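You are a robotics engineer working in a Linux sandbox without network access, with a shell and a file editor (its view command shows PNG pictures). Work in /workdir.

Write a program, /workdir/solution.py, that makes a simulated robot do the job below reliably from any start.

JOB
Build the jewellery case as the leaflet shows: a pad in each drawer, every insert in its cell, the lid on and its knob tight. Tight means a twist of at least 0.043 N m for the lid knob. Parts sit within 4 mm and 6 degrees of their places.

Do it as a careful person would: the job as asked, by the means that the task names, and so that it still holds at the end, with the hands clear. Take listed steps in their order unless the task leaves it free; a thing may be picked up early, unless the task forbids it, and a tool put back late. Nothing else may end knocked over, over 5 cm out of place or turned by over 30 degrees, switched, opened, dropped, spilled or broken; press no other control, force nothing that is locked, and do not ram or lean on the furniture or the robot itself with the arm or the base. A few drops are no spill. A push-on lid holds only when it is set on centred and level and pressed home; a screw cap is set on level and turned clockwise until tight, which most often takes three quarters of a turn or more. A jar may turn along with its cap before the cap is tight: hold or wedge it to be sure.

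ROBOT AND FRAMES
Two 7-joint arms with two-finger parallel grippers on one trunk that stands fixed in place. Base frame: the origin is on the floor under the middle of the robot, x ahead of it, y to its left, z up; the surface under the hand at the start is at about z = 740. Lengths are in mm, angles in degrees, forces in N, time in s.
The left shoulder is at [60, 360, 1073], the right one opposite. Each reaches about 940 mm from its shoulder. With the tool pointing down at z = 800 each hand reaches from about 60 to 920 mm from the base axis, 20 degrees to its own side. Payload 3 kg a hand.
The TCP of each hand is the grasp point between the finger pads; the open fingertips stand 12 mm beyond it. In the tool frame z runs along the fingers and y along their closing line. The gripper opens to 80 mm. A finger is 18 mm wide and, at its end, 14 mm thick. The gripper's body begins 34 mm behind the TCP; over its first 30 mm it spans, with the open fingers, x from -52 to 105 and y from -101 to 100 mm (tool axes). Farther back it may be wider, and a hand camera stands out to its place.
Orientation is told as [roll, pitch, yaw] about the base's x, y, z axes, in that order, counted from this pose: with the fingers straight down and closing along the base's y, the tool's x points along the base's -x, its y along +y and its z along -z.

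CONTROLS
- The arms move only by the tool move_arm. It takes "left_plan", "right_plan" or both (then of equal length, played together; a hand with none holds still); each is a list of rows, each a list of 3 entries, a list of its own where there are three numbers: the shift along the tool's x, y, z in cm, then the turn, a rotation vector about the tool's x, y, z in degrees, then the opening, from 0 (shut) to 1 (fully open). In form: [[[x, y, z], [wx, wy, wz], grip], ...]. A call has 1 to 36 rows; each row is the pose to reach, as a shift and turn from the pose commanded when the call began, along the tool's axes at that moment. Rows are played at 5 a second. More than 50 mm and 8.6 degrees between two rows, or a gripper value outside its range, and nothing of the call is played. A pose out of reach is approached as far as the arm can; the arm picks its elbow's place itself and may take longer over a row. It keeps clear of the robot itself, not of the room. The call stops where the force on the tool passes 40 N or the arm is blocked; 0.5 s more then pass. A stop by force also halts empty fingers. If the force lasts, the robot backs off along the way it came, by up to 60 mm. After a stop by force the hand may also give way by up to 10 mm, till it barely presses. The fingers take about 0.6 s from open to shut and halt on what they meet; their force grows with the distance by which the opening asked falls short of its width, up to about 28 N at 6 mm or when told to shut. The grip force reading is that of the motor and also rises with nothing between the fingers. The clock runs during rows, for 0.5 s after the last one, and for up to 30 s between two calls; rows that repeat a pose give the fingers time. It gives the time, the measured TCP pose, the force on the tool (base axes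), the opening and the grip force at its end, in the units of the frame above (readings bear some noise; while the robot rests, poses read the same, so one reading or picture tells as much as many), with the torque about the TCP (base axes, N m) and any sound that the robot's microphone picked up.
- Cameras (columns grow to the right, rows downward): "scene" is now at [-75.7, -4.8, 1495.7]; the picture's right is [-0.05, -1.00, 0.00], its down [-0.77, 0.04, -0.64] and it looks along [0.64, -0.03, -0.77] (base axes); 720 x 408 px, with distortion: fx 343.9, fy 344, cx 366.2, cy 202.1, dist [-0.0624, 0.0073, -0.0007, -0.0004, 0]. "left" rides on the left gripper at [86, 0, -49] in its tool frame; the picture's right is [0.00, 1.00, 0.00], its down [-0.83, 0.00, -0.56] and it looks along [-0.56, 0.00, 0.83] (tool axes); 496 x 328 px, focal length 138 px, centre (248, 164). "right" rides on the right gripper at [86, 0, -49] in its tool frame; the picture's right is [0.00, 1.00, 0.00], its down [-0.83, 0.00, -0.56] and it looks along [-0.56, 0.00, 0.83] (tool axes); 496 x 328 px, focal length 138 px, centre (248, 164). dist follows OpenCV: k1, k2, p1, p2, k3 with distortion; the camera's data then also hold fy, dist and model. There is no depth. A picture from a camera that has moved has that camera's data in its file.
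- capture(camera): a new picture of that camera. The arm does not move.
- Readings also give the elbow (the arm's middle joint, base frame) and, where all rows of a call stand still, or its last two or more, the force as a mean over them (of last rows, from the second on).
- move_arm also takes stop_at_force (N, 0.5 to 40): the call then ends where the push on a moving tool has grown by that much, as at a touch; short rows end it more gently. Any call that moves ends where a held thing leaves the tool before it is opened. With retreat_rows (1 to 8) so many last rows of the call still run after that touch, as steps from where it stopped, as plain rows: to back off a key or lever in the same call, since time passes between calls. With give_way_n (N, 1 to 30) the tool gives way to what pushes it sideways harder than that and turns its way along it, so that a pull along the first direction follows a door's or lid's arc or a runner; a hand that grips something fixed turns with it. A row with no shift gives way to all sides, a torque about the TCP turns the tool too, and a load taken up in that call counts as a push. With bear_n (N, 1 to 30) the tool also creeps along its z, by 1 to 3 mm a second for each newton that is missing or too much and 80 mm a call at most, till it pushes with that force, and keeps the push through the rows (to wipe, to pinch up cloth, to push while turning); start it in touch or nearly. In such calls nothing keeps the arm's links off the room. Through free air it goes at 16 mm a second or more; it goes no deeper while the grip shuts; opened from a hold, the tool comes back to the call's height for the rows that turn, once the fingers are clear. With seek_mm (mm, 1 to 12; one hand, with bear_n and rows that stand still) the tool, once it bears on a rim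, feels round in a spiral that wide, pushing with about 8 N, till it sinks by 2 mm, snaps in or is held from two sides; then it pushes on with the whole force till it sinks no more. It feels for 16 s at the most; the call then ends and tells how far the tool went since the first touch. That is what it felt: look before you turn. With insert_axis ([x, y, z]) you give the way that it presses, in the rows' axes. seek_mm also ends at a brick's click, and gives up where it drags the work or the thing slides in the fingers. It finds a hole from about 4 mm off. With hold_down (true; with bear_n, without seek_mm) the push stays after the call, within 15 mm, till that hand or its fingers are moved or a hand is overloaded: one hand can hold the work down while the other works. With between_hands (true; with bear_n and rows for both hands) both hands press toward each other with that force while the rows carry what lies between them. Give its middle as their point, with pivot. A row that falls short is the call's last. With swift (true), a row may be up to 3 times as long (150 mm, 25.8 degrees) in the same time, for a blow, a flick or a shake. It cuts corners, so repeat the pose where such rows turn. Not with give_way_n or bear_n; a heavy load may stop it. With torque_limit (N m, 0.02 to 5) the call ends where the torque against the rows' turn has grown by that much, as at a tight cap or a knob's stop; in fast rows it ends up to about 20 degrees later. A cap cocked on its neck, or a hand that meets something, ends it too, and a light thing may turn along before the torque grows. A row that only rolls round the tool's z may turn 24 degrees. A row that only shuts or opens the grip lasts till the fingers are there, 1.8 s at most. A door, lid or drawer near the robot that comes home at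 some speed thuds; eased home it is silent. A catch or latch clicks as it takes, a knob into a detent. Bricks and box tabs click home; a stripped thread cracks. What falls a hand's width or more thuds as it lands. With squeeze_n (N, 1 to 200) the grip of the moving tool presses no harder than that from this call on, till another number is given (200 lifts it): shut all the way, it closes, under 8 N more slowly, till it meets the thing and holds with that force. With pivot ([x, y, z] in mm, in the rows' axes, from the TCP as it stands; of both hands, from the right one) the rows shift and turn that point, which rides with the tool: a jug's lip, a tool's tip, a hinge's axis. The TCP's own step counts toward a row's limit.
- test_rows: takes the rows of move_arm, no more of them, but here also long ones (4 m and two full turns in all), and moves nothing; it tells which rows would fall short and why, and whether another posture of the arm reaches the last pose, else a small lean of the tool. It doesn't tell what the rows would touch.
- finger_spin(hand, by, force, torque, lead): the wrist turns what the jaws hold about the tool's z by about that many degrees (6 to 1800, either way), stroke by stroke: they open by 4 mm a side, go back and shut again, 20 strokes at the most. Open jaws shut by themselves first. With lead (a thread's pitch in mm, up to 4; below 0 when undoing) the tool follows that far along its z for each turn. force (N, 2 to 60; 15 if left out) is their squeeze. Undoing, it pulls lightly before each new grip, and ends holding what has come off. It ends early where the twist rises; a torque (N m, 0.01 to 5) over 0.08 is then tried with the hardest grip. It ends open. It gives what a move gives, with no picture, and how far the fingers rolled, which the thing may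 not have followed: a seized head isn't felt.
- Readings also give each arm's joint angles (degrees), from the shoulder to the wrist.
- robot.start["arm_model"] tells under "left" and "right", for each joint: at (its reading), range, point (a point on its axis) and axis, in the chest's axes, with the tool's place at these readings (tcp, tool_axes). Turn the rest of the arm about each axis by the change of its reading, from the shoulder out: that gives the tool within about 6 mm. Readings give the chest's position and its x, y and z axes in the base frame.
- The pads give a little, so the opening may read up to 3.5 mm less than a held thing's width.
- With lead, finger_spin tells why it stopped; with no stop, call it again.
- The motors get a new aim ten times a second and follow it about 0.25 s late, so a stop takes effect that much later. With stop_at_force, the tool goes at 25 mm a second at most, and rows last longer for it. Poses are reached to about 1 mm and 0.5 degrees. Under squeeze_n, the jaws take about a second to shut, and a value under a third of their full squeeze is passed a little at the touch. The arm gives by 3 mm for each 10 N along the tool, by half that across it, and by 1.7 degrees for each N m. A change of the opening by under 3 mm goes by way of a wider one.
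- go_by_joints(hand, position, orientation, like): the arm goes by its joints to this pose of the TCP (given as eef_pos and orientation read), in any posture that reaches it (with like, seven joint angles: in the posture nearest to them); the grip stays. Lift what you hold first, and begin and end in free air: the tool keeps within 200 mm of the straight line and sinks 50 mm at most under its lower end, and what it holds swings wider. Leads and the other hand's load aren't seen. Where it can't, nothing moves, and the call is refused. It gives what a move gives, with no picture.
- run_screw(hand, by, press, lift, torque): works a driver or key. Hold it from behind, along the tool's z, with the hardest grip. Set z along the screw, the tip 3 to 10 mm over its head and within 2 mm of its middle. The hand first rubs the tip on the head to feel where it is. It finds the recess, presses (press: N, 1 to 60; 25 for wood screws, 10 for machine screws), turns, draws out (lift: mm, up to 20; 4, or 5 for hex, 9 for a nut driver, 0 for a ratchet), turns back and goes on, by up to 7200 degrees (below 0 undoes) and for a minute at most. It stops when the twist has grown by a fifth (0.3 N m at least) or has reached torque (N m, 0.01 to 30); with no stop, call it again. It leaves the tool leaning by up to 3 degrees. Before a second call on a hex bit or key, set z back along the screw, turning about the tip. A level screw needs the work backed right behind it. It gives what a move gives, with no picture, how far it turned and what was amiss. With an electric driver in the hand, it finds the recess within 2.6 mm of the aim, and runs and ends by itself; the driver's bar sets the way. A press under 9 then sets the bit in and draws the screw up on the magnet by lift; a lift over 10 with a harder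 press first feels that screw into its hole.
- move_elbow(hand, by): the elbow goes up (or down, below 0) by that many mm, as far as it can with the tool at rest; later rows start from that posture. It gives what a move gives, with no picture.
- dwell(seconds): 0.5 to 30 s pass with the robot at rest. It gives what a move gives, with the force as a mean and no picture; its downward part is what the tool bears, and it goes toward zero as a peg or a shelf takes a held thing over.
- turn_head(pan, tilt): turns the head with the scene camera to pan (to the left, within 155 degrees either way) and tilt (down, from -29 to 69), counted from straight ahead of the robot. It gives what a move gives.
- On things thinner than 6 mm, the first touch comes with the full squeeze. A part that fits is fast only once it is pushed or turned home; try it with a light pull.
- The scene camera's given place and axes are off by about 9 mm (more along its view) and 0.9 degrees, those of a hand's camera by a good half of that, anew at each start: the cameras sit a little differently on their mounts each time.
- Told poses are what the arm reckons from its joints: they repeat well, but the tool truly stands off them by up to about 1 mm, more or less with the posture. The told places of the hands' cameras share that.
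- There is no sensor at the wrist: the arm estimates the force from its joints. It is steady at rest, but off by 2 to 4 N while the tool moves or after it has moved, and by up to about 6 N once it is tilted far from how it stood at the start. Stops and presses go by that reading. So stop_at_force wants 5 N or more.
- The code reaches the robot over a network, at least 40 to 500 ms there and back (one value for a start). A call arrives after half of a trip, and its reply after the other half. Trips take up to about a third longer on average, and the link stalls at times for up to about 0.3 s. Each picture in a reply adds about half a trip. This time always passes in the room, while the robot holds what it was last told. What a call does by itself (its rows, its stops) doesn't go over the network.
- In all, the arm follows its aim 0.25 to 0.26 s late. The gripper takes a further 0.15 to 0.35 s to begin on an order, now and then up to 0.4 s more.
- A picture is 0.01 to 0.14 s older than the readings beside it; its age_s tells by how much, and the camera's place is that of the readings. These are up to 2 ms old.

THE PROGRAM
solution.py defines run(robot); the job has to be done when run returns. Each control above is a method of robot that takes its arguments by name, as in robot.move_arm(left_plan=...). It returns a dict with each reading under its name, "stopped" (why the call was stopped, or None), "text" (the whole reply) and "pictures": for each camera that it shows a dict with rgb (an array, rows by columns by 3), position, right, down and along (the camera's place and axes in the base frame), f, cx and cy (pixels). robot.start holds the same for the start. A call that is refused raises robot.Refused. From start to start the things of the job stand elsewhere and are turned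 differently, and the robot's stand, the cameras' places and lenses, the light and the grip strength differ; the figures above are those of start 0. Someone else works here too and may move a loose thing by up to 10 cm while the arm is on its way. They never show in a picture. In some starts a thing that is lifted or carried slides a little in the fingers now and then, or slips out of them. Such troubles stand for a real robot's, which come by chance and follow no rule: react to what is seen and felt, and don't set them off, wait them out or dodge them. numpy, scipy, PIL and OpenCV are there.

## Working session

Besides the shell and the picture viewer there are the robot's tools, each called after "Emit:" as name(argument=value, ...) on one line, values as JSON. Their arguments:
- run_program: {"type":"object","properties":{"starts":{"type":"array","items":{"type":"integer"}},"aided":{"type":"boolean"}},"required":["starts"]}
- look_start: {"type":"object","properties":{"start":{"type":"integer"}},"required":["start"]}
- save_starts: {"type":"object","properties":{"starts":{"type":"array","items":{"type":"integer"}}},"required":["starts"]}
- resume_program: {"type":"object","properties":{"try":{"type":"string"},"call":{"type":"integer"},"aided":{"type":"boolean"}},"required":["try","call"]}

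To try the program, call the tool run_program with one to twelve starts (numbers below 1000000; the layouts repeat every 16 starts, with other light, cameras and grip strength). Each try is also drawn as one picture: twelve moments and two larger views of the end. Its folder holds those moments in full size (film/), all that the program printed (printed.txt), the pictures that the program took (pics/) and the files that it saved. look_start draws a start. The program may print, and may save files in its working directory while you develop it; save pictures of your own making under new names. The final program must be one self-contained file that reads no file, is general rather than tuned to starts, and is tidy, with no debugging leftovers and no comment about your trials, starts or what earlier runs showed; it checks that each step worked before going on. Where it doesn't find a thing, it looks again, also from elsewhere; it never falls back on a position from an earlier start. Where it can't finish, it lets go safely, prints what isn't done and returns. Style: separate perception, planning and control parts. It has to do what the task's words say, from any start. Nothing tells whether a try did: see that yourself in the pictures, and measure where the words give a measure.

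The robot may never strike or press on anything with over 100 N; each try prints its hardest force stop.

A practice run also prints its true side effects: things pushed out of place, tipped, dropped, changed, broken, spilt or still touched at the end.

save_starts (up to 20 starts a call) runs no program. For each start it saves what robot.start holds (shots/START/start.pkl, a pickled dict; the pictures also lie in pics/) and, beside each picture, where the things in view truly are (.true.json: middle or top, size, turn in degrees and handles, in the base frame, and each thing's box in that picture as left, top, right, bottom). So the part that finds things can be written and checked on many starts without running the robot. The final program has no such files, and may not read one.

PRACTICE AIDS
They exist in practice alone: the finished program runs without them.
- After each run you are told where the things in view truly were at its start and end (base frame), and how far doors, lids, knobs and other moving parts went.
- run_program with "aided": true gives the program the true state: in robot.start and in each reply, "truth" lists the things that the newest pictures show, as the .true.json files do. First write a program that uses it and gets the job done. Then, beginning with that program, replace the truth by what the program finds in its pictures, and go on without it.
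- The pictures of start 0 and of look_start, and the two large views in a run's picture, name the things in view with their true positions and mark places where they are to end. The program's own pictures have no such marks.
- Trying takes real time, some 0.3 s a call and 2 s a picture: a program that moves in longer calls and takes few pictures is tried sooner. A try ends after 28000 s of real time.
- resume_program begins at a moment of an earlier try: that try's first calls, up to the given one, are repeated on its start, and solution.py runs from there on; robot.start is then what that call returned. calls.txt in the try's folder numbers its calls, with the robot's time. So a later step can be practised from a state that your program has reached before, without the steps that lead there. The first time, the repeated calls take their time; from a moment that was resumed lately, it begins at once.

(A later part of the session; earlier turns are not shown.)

```bash
cd /workdir && cat src/50_arm.py dev/debug.py dev/e6.py
```

```text
# ========================================================================================= control


class Setback(Exception):
    """A step didn't work, and the job goes on from how things are."""


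class Stuck(Exception):
    """The job can't go on."""


class Arm:
    """One arm with its gripper and its camera."""

    def __init__(self, robot, name, bench):
        self.robot, self.name, self.bench = robot, name, bench
        self.reach = Reach(robot.start, name)
        self.tool = Thing(hand_shape(FULL_OPENING), np.eye(4))
        self.read(robot.start)
        self.aim, self.grip = self.pose, min(self.opening, FULL_OPENING)
        self.camera = Camera(robot.start["pictures"][name], self.pose)
        self.load, self.grasp, self.held_opening, self.parked = None, None, 0.0, False

    def read(self, reply):
        angles = Rotation.from_euler("xyz", reply[self.name + "_orientation"], degrees=True)
        self.pose = self.tool.pose = make_pose(reply[self.name + "_eef_pos"], angles.as_matrix()) @ TOOL_DOWN
        self.opening, self.joints = reply[self.name + "_opening"], reply[self.name + "_joint angles"]
        self.reply = reply

    def send(self, poses, **options):
        """One call with a row for each pose. True if the last one was reached without a stop."""
        steps = [to_vector(inverse(self.aim) @ pose) for pose in poses]
        rows = [[(step[:3] / 10).tolist(), step[3:].tolist(), self.grip / FULL_OPENING] for step in steps]
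        self.read(self.robot.move_arm(**{self.name + "_plan": rows}, **options))
        distance, angle = gap(poses[-1], self.pose)
        reached = not self.reply["stopped"] and distance < 6 and angle < 3
        self.aim = poses[-1] if reached and "bear_n" not in options else self.pose
        return reached

    def play(self, poses, grip=None, **options):
        """Plays rows through the poses. True if the last one was reached without a stop."""
        self.grip = self.grip if grip is None else float(np.clip(grip, 0, FULL_OPENING))
        reached = True
        while poses and reached:
            count = next((k + 1 for k, pose in enumerate(poses[:36]) if gap(self.aim, pose)[1] > 130), 36)
            reached, poses = self.send(poses[:count], **options), poses[count:]
        if self.load is not None:
            self.check_load()
        return reached

    def true_up(self):
        """Forgets the drift between the aim and the tool that builds up on a long way."""
        self.aim = make_pose(self.pose[:3, 3], self.aim[:3, :3])

    def check_load(self):
        if "left the tool" in (self.reply["stopped"] or ""):
            self.send([self.aim] * 8)
        if self.opening < max(self.held_opening / 2, self.held_opening - 12):
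            note("DROPPED", self.load, self.load.position, self.opening)
            self.bench.lost, self.load = self.load, None
            self.bench.lost.ride(None)
            raise Setback(f"the {self.bench.lost.shape.name} slipped out of the fingers")

    @property
    def wound_up(self):
        """Whether the elbow has swung far round from the top."""
        return abs(self.joints[2]) > 60 and abs(self.joints[1]) > 10

    def unwind(self, *goals):
        """Goes by the joints, with the elbow at the top, to the first of the goals that it can. The tool swings on the way."""
        for goal in goals:
            angles = Rotation.from_matrix((goal @ TOOL_DOWN)[:3, :3]).as_euler("xyz", degrees=True)
            with contextlib.suppress(self.robot.Refused):
                self.read(self.robot.go_by_joints(hand=self.name, position=goal[:3, 3].tolist(), orientation=angles.tolist(),
                                                  like=self.reach.posture(goal)))
                break
        else:
            note("refused")
            self.read(self.robot.move_elbow(hand=self.name, by=200))
        self.aim = self.pose
        note("unwound", self.name, self.joints)

    def go(self, *goals, grip=None, step=45.0, rest=0, **options):
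        """Straight legs through the goals, with so many still rows at the end."""
        poses = [self.aim]
        for goal in goals:
            poses += self.reach.leg(poses[-1], goal, step)
        return self.play(poses[1:] + [poses[-1]] * rest, grip, **options)

    def arrive(self, goal, run_up, points, tries=5):
        """Comes to the goal by way of the run-up, and again with a corrected aim while the joints'
        friction leaves the points (in the tool frame) off to the side."""
        aim, direction = goal, run_up / np.linalg.norm(run_up)
        for _ in range(tries):
            if not self.go(make_pose(run_up) @ aim, aim, step=10, rest=3):
                return False
            error = apply(self.pose, points) - apply(goal, points)
            note("arrive", np.abs(error).max(axis=0))
            if np.abs(error - np.outer(error @ direction, direction)).max() < 0.35:
                break
            aim = aim @ between(np.eye(4), inverse(self.pose) @ goal, 0.8)
        return True

    def feel(self, move, force=7.0, step=3.0):
        """Shifts the tool, stopping at a touch. Returns by how much it fell short."""
        start, length = self.aim, np.linalg.norm(move)
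        before, count = self.pose[:3, 3], int(np.ceil(length / step))
        self.play([make_pose(move * k / count) @ start for k in range(1, count + 1)], stop_at_force=force)
        note("feel", move, self.pose[:3, 3] - before, self.force, bool(self.reply["stopped"]))
        return length - (self.pose[:3, 3] - before) @ move / length

    def feel_to(self, goal, force=8.0, step=5.0):
        """The same, to the position of a pose."""
        return self.feel((goal - self.pose)[:3, 3], force, step)

    def press(self, force):
        """Pushes straight down till the push has grown by that force, and eases off again."""
        start = self.pose
        self.feel(-0.4 * force * UP, force, 1.5)
        self.go(start)

    def seek(self):
        """Bears lightly on a rim and feels round for the way in."""
        down = self.aim[:3, :3].T @ -UP
        self.play([self.aim] * 8, bear_n=8, insert_axis=down.tolist(), seek_mm=2.5)
        note("seek", self.pose[:3, 3], self.force, _told(self.reply))
        if not self.reply["stopped"]:
            self.go(raised(self.aim, 3))
            self.aim = self.pose

    def spin(self, degrees, torque):
        """Turns what is between the fingers clockwise and lets go of it. True if the twist rose to the torque."""
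        self.read(self.robot.finger_spin(hand=self.name, by=degrees, force=15, torque=torque, lead=THREAD_PITCH))
        self.aim, self.grip = self.pose, self.opening
        note("spin", self.pose[:3, 3], self.reply["stopped"], _told(self.reply))
        return "twist" in self.reply["text"]

    def set_grip(self, opening, squeeze=200):
        self.play([self.aim], opening, squeeze_n=squeeze)

    def take(self, thing, grasp):
        """Shuts the fingers on a thing. False, with the fingers open again, if they don't find its width."""
        self.set_grip(0, PINCH if thing.shape in DIVIDERS and grasp.width > 10 else SQUEEZE.get(thing.shape, 200))
        if thing.shape is PILLOW:
            self.play([self.aim] * 6)
        note("grip", thing, self.opening, grasp.width, self.reply[self.name + "_gripper_force"])
        least = grasp.width / 2 if thing.shape is PILLOW else max(grasp.width - 4, 0.4)
        if not least < self.opening < grasp.width + 2:
            self.set_grip(max(grasp.opening, self.opening + 5))
            return False
        offset = to_vector(inverse(grasp.on(thing)) @ self.pose) * (1, 0, 1, 0, 1, 0)
        thing.host, thing.seat = self.tool, inverse(grasp.pose @ from_vector(offset))
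        self.load, self.grasp, self.held_opening = thing, grasp, self.opening
        return True

    def let_go(self, host, seat, play=7.0):
        """Opens the fingers by so much and leaves the load at its seat in the host, or on the table."""
        self.load.host, self.load.seat, self.load = host, seat, None
        self.set_grip(self.grasp.width + play)

    def look(self):
        picture = self.robot.capture(camera=self.name)["pictures"][self.name]
        return View(picture, self.camera, self.pose, self.opening, self.bench)


# ---- development only
import pickle, os, sys, types, io, time, traceback
np.set_printoptions(precision=2, suppress=True, linewidth=200)
_S = dict(calls=0, t=0, looks=0, bench=None)
_log = open("log.txt", "w")
_SHAPES = {s.name: s for s in (CASE, LID, KNOB, FULL_RACK, DRAWER, PAD, ROLL, STUD_PAD, PILLOW, RACK, LONG_DIVIDER, SHORT_DIVIDER)}


def _fmt(a):
    if isinstance(a, Thing): return a.shape.name
    if isinstance(a, View): return "v%d" % getattr(a, "n", -1)
    if isinstance(a, (float, np.floating)): return "%.2f" % a
    if isinstance(a, (tuple, list)): return "(" + ",".join(_fmt(b) for b in a) + ")"
    return str(a)


def _told(reply):
    return [l[:230] for l in reply["text"].split("\n") if l and not l.startswith(("left_", "right_", "chest", "head", "t:"))]


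def note(*a):
    _log.write("[%d %.0f] " % (_S["calls"], _S["t"]) + " ".join(_fmt(b) for b in a) + "\n"); _log.flush()
    if isinstance(a[-1], View) and hasattr(a[-1], "n"):
        pickle.dump([(t.shape.name, t.pose) for t in _S["bench"].things], open("look%03d.after" % a[-1].n, "wb"))


class _Proxy:
    def __init__(self, robot): self._r, self.start, self.Refused = robot, robot.start, robot.Refused
    def __getattr__(self, name):
        def call(**kw):
            reply = getattr(self._r, name)(**kw)
            _S["calls"] += 1; _S["t"] = reply.get("t", _S["t"]); _S["reply"] = reply
            if reply.get("stopped") and name != "finger_spin" and "stop_at_force" not in kw: note("STOPPED", reply["stopped"])
            extra = [l for l in reply["text"].split("\n") if l.lower().startswith(("sound", "heard", "micro"))]
            if extra: note("SOUND", *extra)
            return reply
        return call


Arm.force = property(lambda self: np.array(self.reply[self.name + "_wrist_force"], float))
_look = Arm.look
def _dev_look(self):
    view = _look(self); view.n = _S["looks"]; _S["looks"] += 1
    things = [(t.shape.name, t.pose) for t in _S["bench"].things]
    note("JOINTS", self.name, [int(j) for j in self.joints])
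    pickle.dump(dict(pic=_S["reply"]["pictures"][self.name], pose=self.pose, op=self.opening, arm=self.name, cam=dict(self.camera.__dict__),
                     things=things, hosts=[None if t.host is None else _S['bench'].things.index(t.host) if t.host in _S['bench'].things else -1 for t in _S['bench'].things], call=_S["calls"], truth=_S["reply"].get("truth")), open("look%03d.pkl" % view.n, "wb"))
    truth = _S["reply"].get("truth")
    if truth and self.load is not None:
        t = self.load; mid = apply(t.pose, (t.shape.vertices.min(axis=0) + t.shape.vertices.max(axis=0)) / 2)
        items = truth["things"] if isinstance(truth, dict) else truth
        best = min((i for i in items if "centre" in i), key=lambda i: np.linalg.norm(mid - i["centre"]))
        if np.linalg.norm(mid - best["centre"]) < 25:
            note("TRUE", best["name"], "tool-axes", (best["centre"] - mid) @ self.pose[:3, :3], "yaw", wrap(best.get("yaw", 0) - yaw_of(t.pose), 90), "tilt", best.get("tilt"))
    return view
Arm.look = _dev_look


class _P(pickle.Pickler):
    def persistent_id(self, o):
        if isinstance(o, _Proxy): return "robot"
        if isinstance(o, type) and o.__name__ == "Refused": return "robot"
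        if isinstance(o, Shape) and o.name in _SHAPES: return o.name
        if isinstance(o, type) and globals().get(o.__name__) is o and o.__module__ == __name__: return "class " + o.__name__


def checkpoint(builder):
    note("CHECKPOINT")
    for arm in builder.arms: arm.reply = {k: v for k, v in arm.reply.items() if k != "pictures"}
    _P(open("state%d.pkl" % _S["calls"], "wb")).dump((builder, _S["calls"], _S["looks"]))


def run(robot):
    robot = _Proxy(robot)
    if "arm_model" not in robot.start or robot.start["t"] > 0:
        class U(pickle.Unpickler):
            def persistent_load(self, i): return robot if i == "robot" else globals()[i[6:]] if i.startswith("class ") else _SHAPES[i]
        builder, _S["calls"], _S["looks"] = U(open("/workdir/runs/" + RESUME + ".pkl", "rb")).load()
    else:
        builder = Builder(robot)
    _S["bench"] = builder.bench
    t0 = time.process_time()
    try:
        builder.refusal = robot.Refused; builder.__dict__.setdefault("knocks", 0); builder.__dict__.setdefault("pressed", set()); builder.bench.__dict__.setdefault("misses", collections.Counter()); [a.reach.__dict__.setdefault("missed", []) for a in builder.arms]
        globals().get("experiment", Builder.build)(builder)
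    except Exception:
        note("EXC", traceback.format_exc()[-900:]); print(traceback.format_exc().strip().split("\n")[-1][-100:])
    if "experiment" not in globals(): builder.withdraw()
    note("cpu", time.process_time() - t0)

RESUME = "019_start18/state205"
FORCE.update({"long divider": 1, "short divider": 1}); LATE = 0
def experiment(b):
    b.places = [p for p in b.places if p.part is not None or p.shape in DIVIDERS]
    b.build()
```

```bash
cd /workdir && cat src/35_find.py
```

```text
class Grid:
    """Square cells over a patch of the table; rows run along x, columns along y."""

    def __init__(self, low, high, cell=2.5):
        self.low, self.high, self.cell = np.asarray(low, float), np.asarray(high, float), cell
        self.x, self.y = np.meshgrid(np.arange(low[0], high[0], cell), np.arange(low[1], high[1], cell), indexing="ij")

    def cells(self, points):
        index = np.rint((np.asarray(points)[..., :2] - self.low) / self.cell).astype(int)
        return index[..., 0].clip(0, self.x.shape[0] - 1), index[..., 1].clip(0, self.x.shape[1] - 1)

    def paint(self, image, points, value=1):
        """Fills the convex hull of the points."""
        hull = cv2.convexHull(np.rint((points[:, 1::-1] - self.low[::-1]) / self.cell * 16).astype(np.int32))
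        return cv2.fillConvexPoly(image, hull, value, shift=4)

    def overhead(self, views, height, layer, hidden_by=()):
        """The mean of a layer of the views on the level at that height, and how well each cell is seen."""
        points = np.dstack([self.x, self.y, np.full_like(self.x, TABLE_Z + height)])
        total, weight = 0.0, 1e-6
        for view in views:
            pixels, rays = view.project(points), points - view.pose[:3, 3]
            steepness = (rays[..., 2] ** 2 / (rays ** 2).sum(axis=2)) ** 2
            seen = steepness * view.holds(pixels, 2) * sample(view.unhidden(hidden_by), pixels)
            total, weight = total + seen * sample(layer(view), pixels), weight + seen
        return (total / weight).astype(np.float32), weight


WHOLE_TABLE = Grid((250, -850), (1050, 750))


def stencil(shape, yaw, cell):
    """A kernel that gives the mean over a shape's coloured top less the mean over a band beside it."""
    half = (np.ceil(shape.radius / cell) + 7) * cell
    grid = Grid((-half, -half), (half + cell / 2, half + cell / 2), cell)
    top = np.zeros(grid.x.shape, np.uint8)
    for solid in shape.solids:
        if solid.colour == shape.colour:
            grid.paint(top, apply(turn(z=yaw), solid.vertices))
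    distance = ndimage.distance_transform_edt(top == 0) * cell
    band = (distance > 3) & (distance <= 12)
    if shape is CASE:
        inside = ndimage.binary_fill_holes(top)
        top, band = (distance <= 6) & ((top > 0) | ~inside), band & inside
    return (top / top.sum() - band / band.sum()).astype(np.float32)


def candidates(shape, views, grid, allowed, count, hidden_by):
    """The poses on the table at which the views' colours look most like the shape, with their scores."""
    height = max(solid.vertices[:, 2].max() for solid in shape.solids if solid.colour == shape.colour)
    picture, weight = grid.overhead(views, height - 5 * (shape is not CASE), lambda view: view.layer(shape.colour), hidden_by)
    period = 360 if shape is FULL_RACK else 360 // max(len(shape.symmetry), 2)
    yaws = np.arange(0, period, min(12, 500 / shape.radius))
    scores = np.array([cv2.filter2D(picture, -1, stencil(shape, yaw, grid.cell)) for yaw in yaws])
    best = scores.max(axis=0) * (weight > 0.03) * allowed
    peaks = np.argwhere((best == ndimage.maximum_filter(best, 9)) & (best > 0.08))
    peaks = sorted(map(tuple, peaks), key=lambda cell: -best[cell])[:count]
    return [(best[cell], standing(grid.x[cell], grid.y[cell], TABLE_Z, yaws[scores[:, cell[0], cell[1]].argmax()]))
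            for cell in peaks]


def best_views(thing, views, count):
    """The views that show a thing whole and from nearest."""
    middle = thing.centre
    around = middle + 0.7 * thing.shape.radius * np.array([(0, 0, 0), (1, 0, 0), (-1, 0, 0), (0, 1, 0), (0, -1, 0)])

    def worth(view):
        pixels = view.project(around)
        shown = (view.holds(pixels, 2) * sample(view.unhidden(), pixels[None])[0]).mean()
        return (shown - 0.5) / np.linalg.norm(view.pose[:3, 3] - middle)

    return sorted([view for view in views if worth(view) > 0], key=worth, reverse=True)[:count]


def footprint(thing):
    """The smallest rectangle round a thing, seen from above."""
    return cv2.minAreaRect(apply(thing.pose, thing.shape.vertices)[:, :2].astype(np.float32))


def overlap(a, b):
    """The share of the smaller thing's footprint that the other one covers."""
    first, second = footprint(a), footprint(b)
    _, common = cv2.rotatedRectangleIntersection(first, second)
    if common is None:
        return 0.0
    return cv2.contourArea(cv2.convexHull(common)) / min(np.prod(first[1]), np.prod(second[1]))


def glimpses(thing, views, spots, layer):
    """For each view that shows the spots on a thing's +y or -y side: the layer there and how squarely it looks."""
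    found = []
    for view in views:
        pixels = view.project(apply(thing.pose, spots))
        if view.holds(pixels, 2).all() and sample(view.unhidden(), pixels[None]).min() > 0.9:
            middle = np.mean(spots, axis=0)
            eye = apply(inverse(thing.pose), view.pose[:3, 3]) - middle
            found.append((layer(view, pixels[None]), np.sign(middle[1]) * eye[1] / np.linalg.norm(eye)))
    return np.array(found).reshape(-1, 2).T


def face_drawer(drawer, views):
    """Turns a drawer's model round if the views show the brass knob at its other end."""
    brass = []
    for side in (-1, 1):
        head = [(x, side * (DRAWER_SIZE[1] / 2 + 8), 16) for x in (-2, 0, 2)]
        values, facing = glimpses(drawer, views, head, lambda view, at: sample(view.brass, at).mean())
        brass.append(np.average(np.r_[values, 0.15], weights=np.r_[soft(facing, -0.3, 0.1), 0.1]))
    if brass[1] > brass[0] + 0.03:
        drawer.pose = drawer.pose @ turn(z=180)


def face_case(case, views):
    """Turns the case's model so that its front is where the views show the shade of the bays. True if that is plain."""
    def shade(view, at):
        bays, wall = np.median(sample(view.image[..., 0], at).reshape(2, -1), axis=1)
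        return np.log((wall + 0.02) / (bays + 0.02))

    shades = []
    for side in (-1, 1):
        spots = [(bay * BAY_PITCH + x, side * CASE_SIZE[1] / 2, z) for z in (26, 47) for bay in (-1, 0, 1) for x in (-14, 0, 14)]
        values, facing = glimpses(case, views, spots, shade)
        shades.append(np.average(np.r_[values, 0.33], weights=np.r_[soft(facing, 0.2, 0.5), 0.05]))
    if shades[1] > shades[0]:
        case.pose = case.pose @ turn(z=180)
    return abs(shades[0] - shades[1]) > 0.18


def drawer_overhang(view, drawn):
    """How far a drawer stands out of its bay, by the end of its brass knob; infinite if the view shows none there.

    drawn(out) gives the drawer's pose for an overhang."""
    outs, end = np.arange(-12, 100, 0.5), [(x, -DRAWER_SIZE[1] / 2 - 10.7, 12) for x in range(-6, 7, 2)]
    brass = sample(view.brass, np.array([view.project(apply(drawn(out), end)) for out in outs]))
    brass = ndimage.uniform_filter(brass, (5, 3), mode="nearest").max(axis=1)
    peak = brass.argmax()
    return outs[peak + np.argmax(brass[peak:] < brass[peak] / 2)] if brass[peak] > 0.5 else np.inf


def centre_pillow(pillow, view):
    """Centres a pillow's model between its shaded shoulders. Returns how much longer it looks along x than y."""
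    across, along = np.arange(19, 27.6, 0.25), np.arange(-13, 13.1)
    strip, shoulders = np.dstack(np.broadcast_arrays(across[:, None], along[None], 21.0)), []
    for quarter in (0, 90, 180, 270):
        light = np.log(sample(view.image.mean(axis=2), view.project(apply(pillow.pose @ turn(z=quarter), strip))) + 0.05)
        slope = ndimage.gaussian_filter1d(light, 2.5, axis=0, order=1, mode="nearest")
        shoulders.append(across[np.median(slope, axis=1).argmin()])
    right, back, left, front = shoulders
    pillow.pose = pillow.pose @ shift((right - left) / 2, (back - front) / 2)
    return right + left - back - front


ON_TABLE = np.array([30, 30, 0, 0, 0, 30.0])


def fit_standing(thing, views, others, reaches=(4, 2.5, 1.5)):
    """Fits a thing on the table; one that is nearly square is tried in quarter turns too. Returns the support.

    A wide thing that is seen from close by may seem a little nearer or farther than it is."""
    start, trials = thing.pose, []
    freedom = np.array([30, 30, 0.3 * (thing.shape in (CASE, LID) and len(views) == 1), 0, 0, 30 * (thing.shape is not KNOB)])
    for quarter in {FULL_RACK: (0, 90, 180, 270), PILLOW: (0, 90), STUD_PAD: (0, 90)}.get(thing.shape, (0,)):
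        thing.pose = start @ turn(z=quarter)
        share = fit_pose(thing, views, freedom, others, reaches)
        closeness = sum(Edges(view, thing, others).search(2).robust_weights(1.5).sum() for view in views)
        trials.append((closeness, share, thing.pose))
    _, share, pose = max(trials, key=lambda trial: trial[0])
    thing.pose = raised(pose, start[2, 3] - pose[2, 3])
    return share


def find(wanted, views, grid, allowed=True, known=(), least=0.1):
    """Finds things of the wanted shapes (one for each entry) that stand on the table beside the known ones."""
    found, known = [], list(known)
    for shape in sorted(set(wanted), key=lambda shape: -shape.size.prod()):
        tall = [thing for thing in known + found if thing.shape is CASE]
        in_the_way = [thing for thing in known + found if thing.host is None]
        rated = []
        for score, pose in candidates(shape, views, grid, allowed, 2 * wanted.count(shape) + 5, tall + known):
            thing = Thing(shape, pose)
            chosen = best_views(thing, views, 4)
            if chosen and all(overlap(thing, other) < 0.3 for other in in_the_way):
                rated.append((score * fit_standing(thing, chosen, tall), thing))
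        for quality, thing in sorted(rated, key=lambda pair: -pair[0]):
            missing = wanted.count(shape) - sum(other.shape is shape for other in found)
            if missing and quality > least and all(overlap(thing, other) < 0.2 for other in in_the_way + found):
                if shape is DRAWER:
                    face_drawer(thing, views)
                found.append(thing)
    return found


def calibrate(things, views, reaches):
    """Adjusts the cameras' mounts and the things' places together till all the views agree."""
    cameras = list(dict.fromkeys(view.camera for view in views))
    first_camera = 3 * len(things)
    spread = np.r_[np.tile([30.0, 30, 30], len(things)), np.tile([6, 6, 10, 0.6, 0.6, 0.6], len(cameras))]
    tall = [thing for thing in things if thing.shape.height > 25]
    for reach in reaches:
        sets = [(index, Edges(view, thing, tall).search(reach))
                for index, thing in enumerate(things) for view in best_views(thing, views, 7)]
        for scale in (reach, reach / 2, reach / 3):
            offsets = [to_vector(inverse(camera.told_mount) @ camera.mount) for camera in cameras]
            normal, pull = np.diag(1 / spread ** 2), -np.concatenate([np.zeros(first_camera)] + offsets) / spread ** 2
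            for index, edges in sets:
                with_thing, with_camera = edges.jacobians()
                rate, weights = np.c_[with_thing[:, [0, 1, 5]], with_camera], edges.robust_weights(scale)
                columns = np.r_[3 * index + np.arange(3), first_camera + 6 * cameras.index(edges.view.camera) + np.arange(6)]
                normal[np.ix_(columns, columns)] += (rate.T * weights) @ rate
                pull[columns] += (rate.T * weights) @ edges.residuals()
            step = np.linalg.solve(normal, pull)
            for thing, (x, y, yaw) in zip(things, step[:first_camera].reshape(-1, 3)):
                thing.pose = thing.pose @ standing(x, y, 0, yaw)
            for camera, change in zip(cameras, step[first_camera:].reshape(-1, 6)):
                camera.mount = camera.mount @ from_vector(change)


def largest_patch(mask):
    labels, count = ndimage.label(mask)
    return labels == 1 + np.argmax(np.bincount(labels.ravel())[1:]) if count else mask


class Ground:
    """The table without the parts: where it is bare, and how high the carton and the leaflet stand on it."""

    CARTON_HEIGHT, LEAFLET_SLOPE = 76.0, 1.8

    def __init__(self, views, things):
        grid = WHOLE_TABLE

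        def tinted(view):
            red, _, blue = np.moveaxis(cv2.GaussianBlur(view.image, (0, 0), 1.2) + 0.02, 2, 0)
            return np.maximum(soft(np.abs(np.log(blue / red)), 0.03, 0.09), soft(-view.brightness, -0.45, -0.3))

        tint, weight = grid.overhead(views, 0, tinted, things)
        wood, _ = grid.overhead(views, 0, lambda view: view.colours["wood"], things)
        foreign = ndimage.grey_closing((tint > 0.5) & (weight > 0.01), 5)
        covered = np.zeros(grid.x.shape, np.uint8)
        for thing in things:
            grid.paint(covered, apply(thing.pose, thing.shape.vertices))
        seen = (weight > 0.01) | ndimage.binary_dilation(covered, iterations=16)
        carton = largest_patch(ndimage.binary_opening(wood > 0.5, iterations=8))
        carton = ndimage.binary_dilation(carton, iterations=2)
        places = np.array([thing.position for thing in things])
        behind = (grid.x > np.median(places[:, 0])) & (grid.y > places[:, 1].min()) & (grid.y < places[:, 1].max())
        card = largest_patch(ndimage.binary_opening(foreign & behind & ~carton, iterations=3))
        if card.any():
            card = grid.paint(np.zeros_like(covered), np.c_[grid.x[card], grid.y[card]]) > 0
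            card = ndimage.maximum_filter(card, (7, 21))
        ramp = np.minimum(np.cumsum(card, axis=0) * grid.cell * self.LEAFLET_SLOPE, 310) * card
        self.heights = (TABLE_Z + np.maximum(ramp, carton * self.CARTON_HEIGHT)).astype(np.float32)
        off_table = ndimage.grey_opening(foreign, 13) | card | carton
        self.bare = ndimage.binary_fill_holes(largest_patch(seen & ~off_table)) & ~card & ~carton
        self.room = ndimage.distance_transform_edt(np.pad(self.bare, 1))[1:-1, 1:-1] * grid.cell

    def room_at(self, points):
        """How far points are from the end of the bare table."""
        return self.room[WHOLE_TABLE.cells(points)]
```

```bash
cd /workdir && sed -n 1,330p src/42_plan.py
```

```text
def lattice(xs, ys, z, pitch=7.0):
    x, y = (np.linspace(low, high, int(np.ceil((high - low) / pitch)) + 1) for low, high in (xs, ys))
    return np.array(list(itertools.product(x, y, [z])))


BODY_POINTS = np.concatenate([
    lattice((-23, 23), (-101, 101), -34), lattice((-33, 33), (-103, 103), -65, 12),
    lattice((-54, -23), (-20, 20), -42), lattice((23, 70), (-8, 8), -62), lattice((70, 110), (-24, 24), -44),
    lattice((-50, 50), (-100, 100), -110, 25), lattice((-60, 60), (-60, 60), -200, 40)])
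FINGER_POINTS = np.concatenate([lattice((-9, 9), (0, 14), TIP, 4), lattice((-10, 10), (14, 19), -8), lattice((-11, 11), (19, 27), -24)])
PAD_POINTS = np.array(list(itertools.product((-7, -3, 3, 7), [0], TIP - np.array([1, 4, 8, 13]))))


def hand_points(opening):
    """Points on the underside of the gripper, in the tool frame."""
    finger = FINGER_POINTS + (0, opening / 2, 0)
    return np.concatenate([BODY_POINTS, finger, finger * (1, -1, 1)])


def base_points(shape):
    low, high = shape.vertices.min(axis=0), shape.vertices.max(axis=0)
    return lattice((low[0], high[0]), (low[1], high[1]), 0, 12)


def outline_points(shape):
    return np.concatenate([base_points(shape), base_points(shape) + shape.height * UP])


def apart(a, b):
    """The gap between two things, seen from above."""
    return cdist(*(apply(thing.pose, outline_points(thing.shape))[:, :2] for thing in (a, b))).min()


class Space:
    """How high the table is covered, leaving out some things and those that ride on them.

    Round a given spot it is told finely, with the hollows of the things; else things count as solid blocks."""

    def __init__(self, bench, without=(), spot=None):
        self.grid = WHOLE_TABLE if spot is None else Grid(spot[:2] - 300, spot[:2] + 300, 1.25)
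        things = bench.without(without).things
        bodies = [apply(thing.pose, body.vertices) for thing in things for body in ([thing.shape] if spot is None else thing.shape.solids)]
        heights = relief(bodies, self.grid, bench.ground)
        self.tight, self.wide = (cv2.dilate(heights, np.ones((size, size), np.uint8)) for size in (3, 9))

    def clearance(self, points):
        """The least height of the points over what lies under or beside them."""
        return (points[:, 2] - self.wide[self.grid.cells(points)]).min()

    def cost(self, points, least=1.4):
        cells = self.grid.cells(points)
        if (points[:, 2] - self.tight[cells]).min() < least:
            return np.inf
        return float((points[:, 2] - self.wide[cells]).min() < least)


class Grasp:
    """A way to hold a part: the fingertips at a spot of its frame, closing across the given width.

    With a skew the open fingers come down turned by that angle, and the part turns to them as they shut.
    For a part that isn't upright, the spot and the angles are told in another frame on it."""

    def __init__(self, spot, yaw, width, pitch=0.0, skew=0.0, cost=0.0, frame=np.eye(4)):
        x, y, self.tips = self.spot = np.array(spot, float)
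        lean, twist = np.radians([abs(pitch), abs(skew)])
        self.pose = frame @ tool_pose((x, y, self.tips + 9 * np.sin(lean) + 5 * np.cos(lean)), yaw, pitch) @ shift(z=5 - TIP)
        self.width, self.skew = width, turn(z=skew)
        self.opening = min((width + 18 * np.sin(twist)) / np.cos(twist) + 11, FULL_OPENING)
        self.cost = cost + abs(pitch) / 20 + abs(skew) / 12
        self.points = hand_points(self.opening)

    def on(self, thing):
        """The tool's pose when the fingers shut on the thing."""
        return thing.pose @ self.skew @ self.pose


def block_grasps(shape, tips, **options):
    return [Grasp((0, 0, tips), yaw, shape.size[1 - yaw // 90 % 2], **options) for yaw in (0, 90, 180, 270)]


def fitting_grasps(shape):
    """The grasps with which a part can be put in its place."""
    if shape is PAD:
        return [Grasp((0, y, 6), yaw, shape.size[0], cost=abs(y) / 20) for y in (0, -15, 15) for yaw in (90, 270)]
    if shape is DRAWER:
        return [Grasp((0, -2, 16), 90, DRAWER_SIZE[0], pitch=-8)]
    if shape is LONG_DIVIDER:
        return [Grasp((0, 0, 12.5), yaw, 2.4) for yaw in (0, 180)]
    if shape is SHORT_DIVIDER:
        return [Grasp((x, 0, 12.5), yaw, 2.4) for x in (-20, 20) for yaw in (0, 180)]
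    if shape is ROLL:
        return [Grasp((0, 0, 6), yaw, shape.size[0]) for yaw in (90, 270)]
    if shape in (STUD_PAD, PILLOW):
        return block_grasps(shape, 6 + (shape is PILLOW))
    if shape is LID:
        return [Grasp((0, 0, 13.6), yaw, 5, cost=0.5 * bool(yaw % 180)) for yaw in range(0, 360, 30)]
    if shape is KNOB:
        return [Grasp((0, 0, 6), yaw, 23.2) for yaw in range(0, 360, 30)]
    return []


def moving_grasps(shape):
    """The grasps with which a part can be moved on the table."""
    grasps = []
    for pitch in (0, 15, -15, 30, -30):
        if shape is CASE:
            grasps += [Grasp((x, side * (CASE_SIZE[1] / 2 - 3), 45), yaw, 6, pitch, cost=abs(x) / 10)
                       for x in (0, -12, 12) for side in (-1, 1) for yaw in (0, 180)]
        elif shape in (PAD, DRAWER):
            grasps += [Grasp((0, y, shape.height / 4), yaw, shape.size[0], pitch, cost=abs(y) / 25)
                       for y in (0, -20, 20, -38, 38) for yaw in (90, 270)]
            if shape is DRAWER:
                grasps += [Grasp((0, DRAWER_SIZE[1] / 2 - 0.9, 19), yaw, 1.8, pitch, cost=2) for yaw in (0, 180)]
        elif shape is ROLL:
            grasps += block_grasps(shape, 3, pitch=pitch)
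            grasps += [Grasp((0, 0, 3), yaw, shape.size[1], pitch, skew) for yaw in (0, 180) for skew in (-45, -30, -15, 15, 30, 45)]
        elif shape in (STUD_PAD, PILLOW):
            grasps += [grasp for skew in (0, -20, 20) for grasp in block_grasps(shape, shape.height / 4, pitch=pitch, skew=skew)]
        elif shape is KNOB:
            grasps += [Grasp((0, 0, 6), yaw, 23.2, pitch) for yaw in range(0, 360, 20)]
        elif shape is LID and abs(pitch) < 20:
            grasps += [Grasp((0, 0, 13.6), yaw, 5, pitch, cost=abs(pitch) / 10) for yaw in range(0, 360, 30)]
    return grasps


def shoves(shape):
    """The fingertips just off the middle of a part's sides, from where they can push it over the table.

    They are shut for a small part, and spread along the wall for the case."""
    if shape is CASE:
        return [Grasp(apply(turn(z=side), (CASE_SIZE[side // 90 % 2] / 2 + 16, 0, tips)), side + yaw, 69)
                for side in (0, 90, 180, 270) for yaw in (0, 180) for tips in (44, 54)]
    grasps = []
    for side, yaw, pitch in itertools.product((0, 90, 180, 270), (0, 90, 180, 270), (0, 15, -15, 30, -30)):
        fingers = 16 if yaw % 180 else 9 + shape.height * np.tan(np.radians(abs(pitch)))
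        x, y, _ = apply(turn(z=side), (shape.size[side // 90 % 2] / 2 + fingers + 5, 0, 0))
        grasps.append(Grasp((x, y, min(4, shape.height / 4)), side + yaw, 0, pitch))
    return grasps if shape in (PAD, ROLL, STUD_PAD, PILLOW) else []


def level_frame(thing, across):
    """The frame at a thing's middle, told in the thing's own, whose y is that direction and whose x is level."""
    ahead = np.cross(across, UP) / np.linalg.norm(np.cross(across, UP))
    return inverse(thing.pose) @ make_pose(thing.centre, np.c_[ahead, across, np.cross(ahead, across)])


def loose_grasps(thing):
    """The grasps for a thing that may lie any way up: across each of its narrow axes that is about level."""
    shape, grasps = thing.shape, []
    if shape in (CASE, LID):
        return MOVING_GRASPS[shape]
    outline, planes = outline_points(shape), Solid(shape.vertices, shape.colour).planes
    for axis, sign in itertools.product(range(3), (-1, 1)):
        width = shape.size[axis]
        if width > 62 or abs(thing.pose[2, axis]) > 0.55:
            continue
        frame, pads = level_frame(thing, sign * thing.pose[:3, axis]), PAD_POINTS + (0, max(width / 2 - 1.5, 0), 0)
        length, _, height = np.ptp(apply(inverse(frame), shape.vertices), axis=0)
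        heights = np.arange(least_clearance(shape) + 0.6, height, max(1.5, height / 12)) - height / 2
        for x, tips, pitch in itertools.product(np.array((0, -0.2, 0.2, -0.35, 0.35)) * length, heights, PITCHES):
            grasp = Grasp((x, 0, tips), 0, width, pitch, frame=frame)
            hold = (apply(grasp.pose, pads) @ planes[:, :3].T + planes[:, 3] < 0).all(axis=1).mean()
            ahead, _, deep = apply(inverse(grasp.pose), outline).T
            if hold >= 0.25 and not ((deep < -30) & (ahead > -58)).any():
                grasp.cost = abs(pitch) / 100 + abs(x) / 40 + 1.5 * (1 - hold)
                grasps.append(grasp)
    return grasps


def turns_to_go(shape, pose):
    """How many quarter turns it takes to get a shape upright from a level pose."""
    if shape in DIVIDERS:
        return 0 if pose[2, 2] > 0.7 else 1 if abs(pose[2, 1]) > 0.7 else np.inf
    return 0 if shape in (PAD, PILLOW) and pose[2, 2] < -0.7 else round(tilt_of(pose) / 90)


def landing(shape, grasp):
    """The best way to let a shape go over the table: its cost, the pose then, and the pose in which it comes to rest.

    Where the hand can't lean far enough, the shape is set on an edge from which it tips the rest of the way."""
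    best = (np.inf, None, None)
    for angles in ((0, 0), (90, 0), (-90, 0), (0, 90), (0, -90), (180, 0)):
        rest = resting(shape, turn(*angles) @ shift(*-shape.middle))
        centre = make_pose(apply(rest, shape.middle))
        cost = 4 * turns_to_go(shape, rest) + (centre[2, 3] - TABLE_Z) / 25
        axis = np.cross((rest @ grasp.pose)[:3, 2], -UP)
        lean, axis = 180 - tilt_of(rest @ grasp.pose), axis / (np.linalg.norm(axis) + 1e-9)
        for left in np.arange(0, min(lean, 56) + 1, 4) if cost < best[0] else ():
            pose = resting(shape, centre @ turn(*axis * left) @ inverse(centre) @ rest)
            foot = np.abs((turn(*axis * (left * (2 if shape is KNOB else 1.25) + 2)) @ rest)[2, :3]) / shape.size
            if foot.argmax() != np.abs(rest[2, :3]).argmax():
                break
            if lean - left < 62 and apply(pose @ grasp.pose, grasp.points)[:, 2].min() > TABLE_Z + least_clearance(shape):
                best = min(best, (cost + left / 25 + (lean - left) / 100, pose, rest), key=lambda option: option[0])
                break
    return best


def least_clearance(shape):
    """How near the fingertips may come to the table. A flat divider is pinched with them all but on it."""
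    return -0.5 if shape in DIVIDERS else 1.4


SHAPES = (CASE, DRAWER, PAD, LONG_DIVIDER, SHORT_DIVIDER, ROLL, STUD_PAD, PILLOW, LID, KNOB)
FITTING_GRASPS = {shape: fitting_grasps(shape) for shape in SHAPES}
MOVING_GRASPS = {shape: moving_grasps(shape) for shape in SHAPES}
SHOVES = {shape: shoves(shape) for shape in SHAPES}
DRAWER_FRONT_GRASP = Grasp((0, -41, 17), 90, DRAWER_SIZE[0], pitch=-8)
PITCHES = (-38, -25, -12, 0, 15, 30, 42, 50, 60)
DROPPED_IN = (PAD, ROLL, STUD_PAD, PILLOW)      # these leave no room for the fingers, which stay over the rim
SQUEEZE = {DRAWER: 9, PILLOW: 6}                # in N; other parts bear the whole grip
SLIDE = {LONG_DIVIDER: 8, SHORT_DIVIDER: 8, KNOB: 14}      # how far a part may have slid down unseen in the fingers
PINCH = 7                                       # in N, for a divider that is held from edge to edge


class Place:
    """Where a part belongs: its seat in a host, and the height of the rim over which it goes in.

    A part that would topple if it rubbed on the wall at its seat goes in that far off it along y."""

    def __init__(self, name, shape, host, seat, rim, off_wall=0.0):
        self.name, self.shape, self.host, self.seat, self.rim, self.off_wall = name, shape, host, seat, rim, off_wall
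        self.part, self.begun = None, None

    def way(self, grasp, seat):
        """The part's poses in the host's frame, from just before it enters to where the fingers let go.

        A drawer goes in with one corner first, is brought against that side of its bay and then turned straight."""
        if self.shape is DRAWER:
            side = -1 if seat[0, 3] > 0 else 1
            corner = shift(side * DRAWER_SIZE[0] / 2, DRAWER_SIZE[1] / 2)
            steps = [(-6, -3, 9), (6.5, -3, 9), (6.5, 1.5, 9), (7, 1.5, 0), (32, 0.7, 0)]
            return [seat @ shift(side * aside, depth - DRAWER_SIZE[1], 1.4) @ corner @ turn(z=side * yaw) @ inverse(corner)
                    for depth, aside, yaw in steps]
        depth = self.rim - seat[2, 3]
        release = raised(seat, depth + 1.2 - grasp.tips if self.shape in DROPPED_IN else 0)
        return [shift(y=self.off_wall) @ pose for pose in (raised(seat, depth + 7 + SLIDE.get(self.shape, 0) / 2), release)]

    @property
    def headroom(self):
        """The height at which the fingertips clear the part even if it has stayed on the rim."""
        return self.host.position[2] + self.rim + self.shape.height + 6

    def approaches(self):
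        """The poses in the host's frame round a drawer's threshold, at which the hand has to be able to take it."""
        offsets = [(-5, 16), (5, 16), (0, 45)] * (self.shape is DRAWER)
        return [shift(x, -DRAWER_SIZE[1] - y, -BAY_FLOOR) @ self.seat for x, y in offsets]

    def drawn(self, out):
        """The seat of a drawer that stands out of its bay by so much. Past its middle, its front sinks to the table."""
        sill = shift(0, -CASE_SIZE[1] / 2, BAY_FLOOR)
        slope = np.degrees(np.arcsin(BAY_FLOOR / out)) if out > DRAWER_SIZE[1] / 2 + 2 else 0
        return sill @ turn(x=slope) @ inverse(sill) @ shift(y=-out) @ self.seat

    def stands_out(self, pose):
        """By how much a drawer at that pose stands out of the bay."""
        return (self.seat - inverse(self.host.pose) @ pose)[1, 3]

    def threshold(self):
        """Where a drawer stands on the table in front of its bay."""
        return self.host.pose @ shift(0, -DRAWER_SIZE[1] - 16, -BAY_FLOOR) @ self.seat

    def is_ready_for(self, thing):
        return self.shape is not DRAWER or (np.abs(to_vector(shift(y=-6) @ inverse(self.threshold()) @ thing.pose)) < (8, 26, 2, 3, 3, 12)).all()

    def seat_of(self, thing):
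        """The seat in or just over which a fallen part lies, or None."""
        pose = inverse(self.host.pose) @ thing.pose
        if self.shape is DRAWER:
            out = self.stands_out(thing.pose)
            return self.drawn(out) if -8 < out < DRAWER_SIZE[1] - 14 and close(pose, self.drawn(out), 8, 8) else None
        seat = min(self.seats(), key=lambda seat: gap(seat, pose)[1])
        offset = np.abs(apply(pose, self.shape.middle) - apply(seat, self.shape.middle))
        if self.shape is ROLL:
            fits = (offset < (5, 9, 17)).all() and abs(pose[0, 0]) > 0.9
        elif self.shape is KNOB:
            fits = (offset < (3, 3, 6)).all() and abs(pose[2, 2]) > 0.93
        else:
            fits = self.shape in DROPPED_IN and (offset < (5, 5, 16)).all() and mismatch(self.shape, seat, pose) < 22
        return seat if fits else None

    def seats(self):
        return [self.seat @ turn(z=angle) for angle in self.shape.symmetry]


def leaflet_places(case, drawers, lid):
    """The places in the leaflet's order."""
    rim, cell_x, cell_y = CASE_SIZE[2], 52.8, 25.1
    places = [Place("a pad in a drawer", PAD, drawer, shift(z=DRAWER_FLOOR), DRAWER_SIZE[2]) for drawer in drawers]
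    places += [Place("a drawer in its bay", DRAWER, case, shift(bay * BAY_PITCH, (DRAWER_SIZE[1] - CASE_SIZE[1]) / 2, BAY_FLOOR), rim)
               for bay in (0, -1, 1)]
    places += [Place("the long divider", LONG_DIVIDER, case, shift(z=TRAY_FLOOR), rim)]
    places += [Place("a short divider", SHORT_DIVIDER, case, standing(x, 0, TRAY_FLOOR, 90), rim) for x in (-SLOT_X, SLOT_X)]
    places += [Place("a ring roll", ROLL, case, shift(-cell_x, y, TRAY_FLOOR), rim, off_wall)
               for y, off_wall in ((-41.7, 2.6), (-8.45, -1.8), (-26, 0))]
    places += [Place("a stud pad", STUD_PAD, case, shift(x, -cell_y, TRAY_FLOOR), rim) for x in (0, cell_x)]
    places += [Place("a watch pillow", PILLOW, case, shift(x, cell_y, TRAY_FLOOR), rim) for x in (0, cell_x)]
    return places + [Place("the lid", LID, case, shift(z=rim - LID_SKIRT), rim),
                     Place("the knob", KNOB, lid, shift(z=KNOB_HOME + THREAD_LENGTH), STUD_TOP)]


Plan = collections.namedtuple("Plan", "cost arm thing grasp goal")
MEETINGS = list(itertools.product((540, 590), (0, -150, 150), (900, 950)))      # where a hand may pass a divider to the other
LANE = Shape("lane", [box(224, (-195, -50), (0, 1), "none")])
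CASE_ROOM = Shape("room round the case", [box(*(CASE_SIZE[:2] + 50), (0, 1), "none")])


def in_lane(points):
    """Whether points of the case's frame lie where the drawers go in."""
    return (np.abs(points[..., 0]) < 108) & (points[..., 1] < 0) & (points[..., 1] > -195)


def cost_of(plan):
    return np.inf if plan is None else plan.cost


def cheapest(plans):
    return min((plan for plan in plans if cost_of(plan) < np.inf), key=cost_of, default=None)


class Planner:
    """Chooses the arm, the grasp and, where things must make room, free places for them."""

    def __init__(self, bench, arms):
        self.bench, self.arms = bench, arms

    @staticmethod
    def pose_cost(arm, tool, grasp, space, least=1.4):
```

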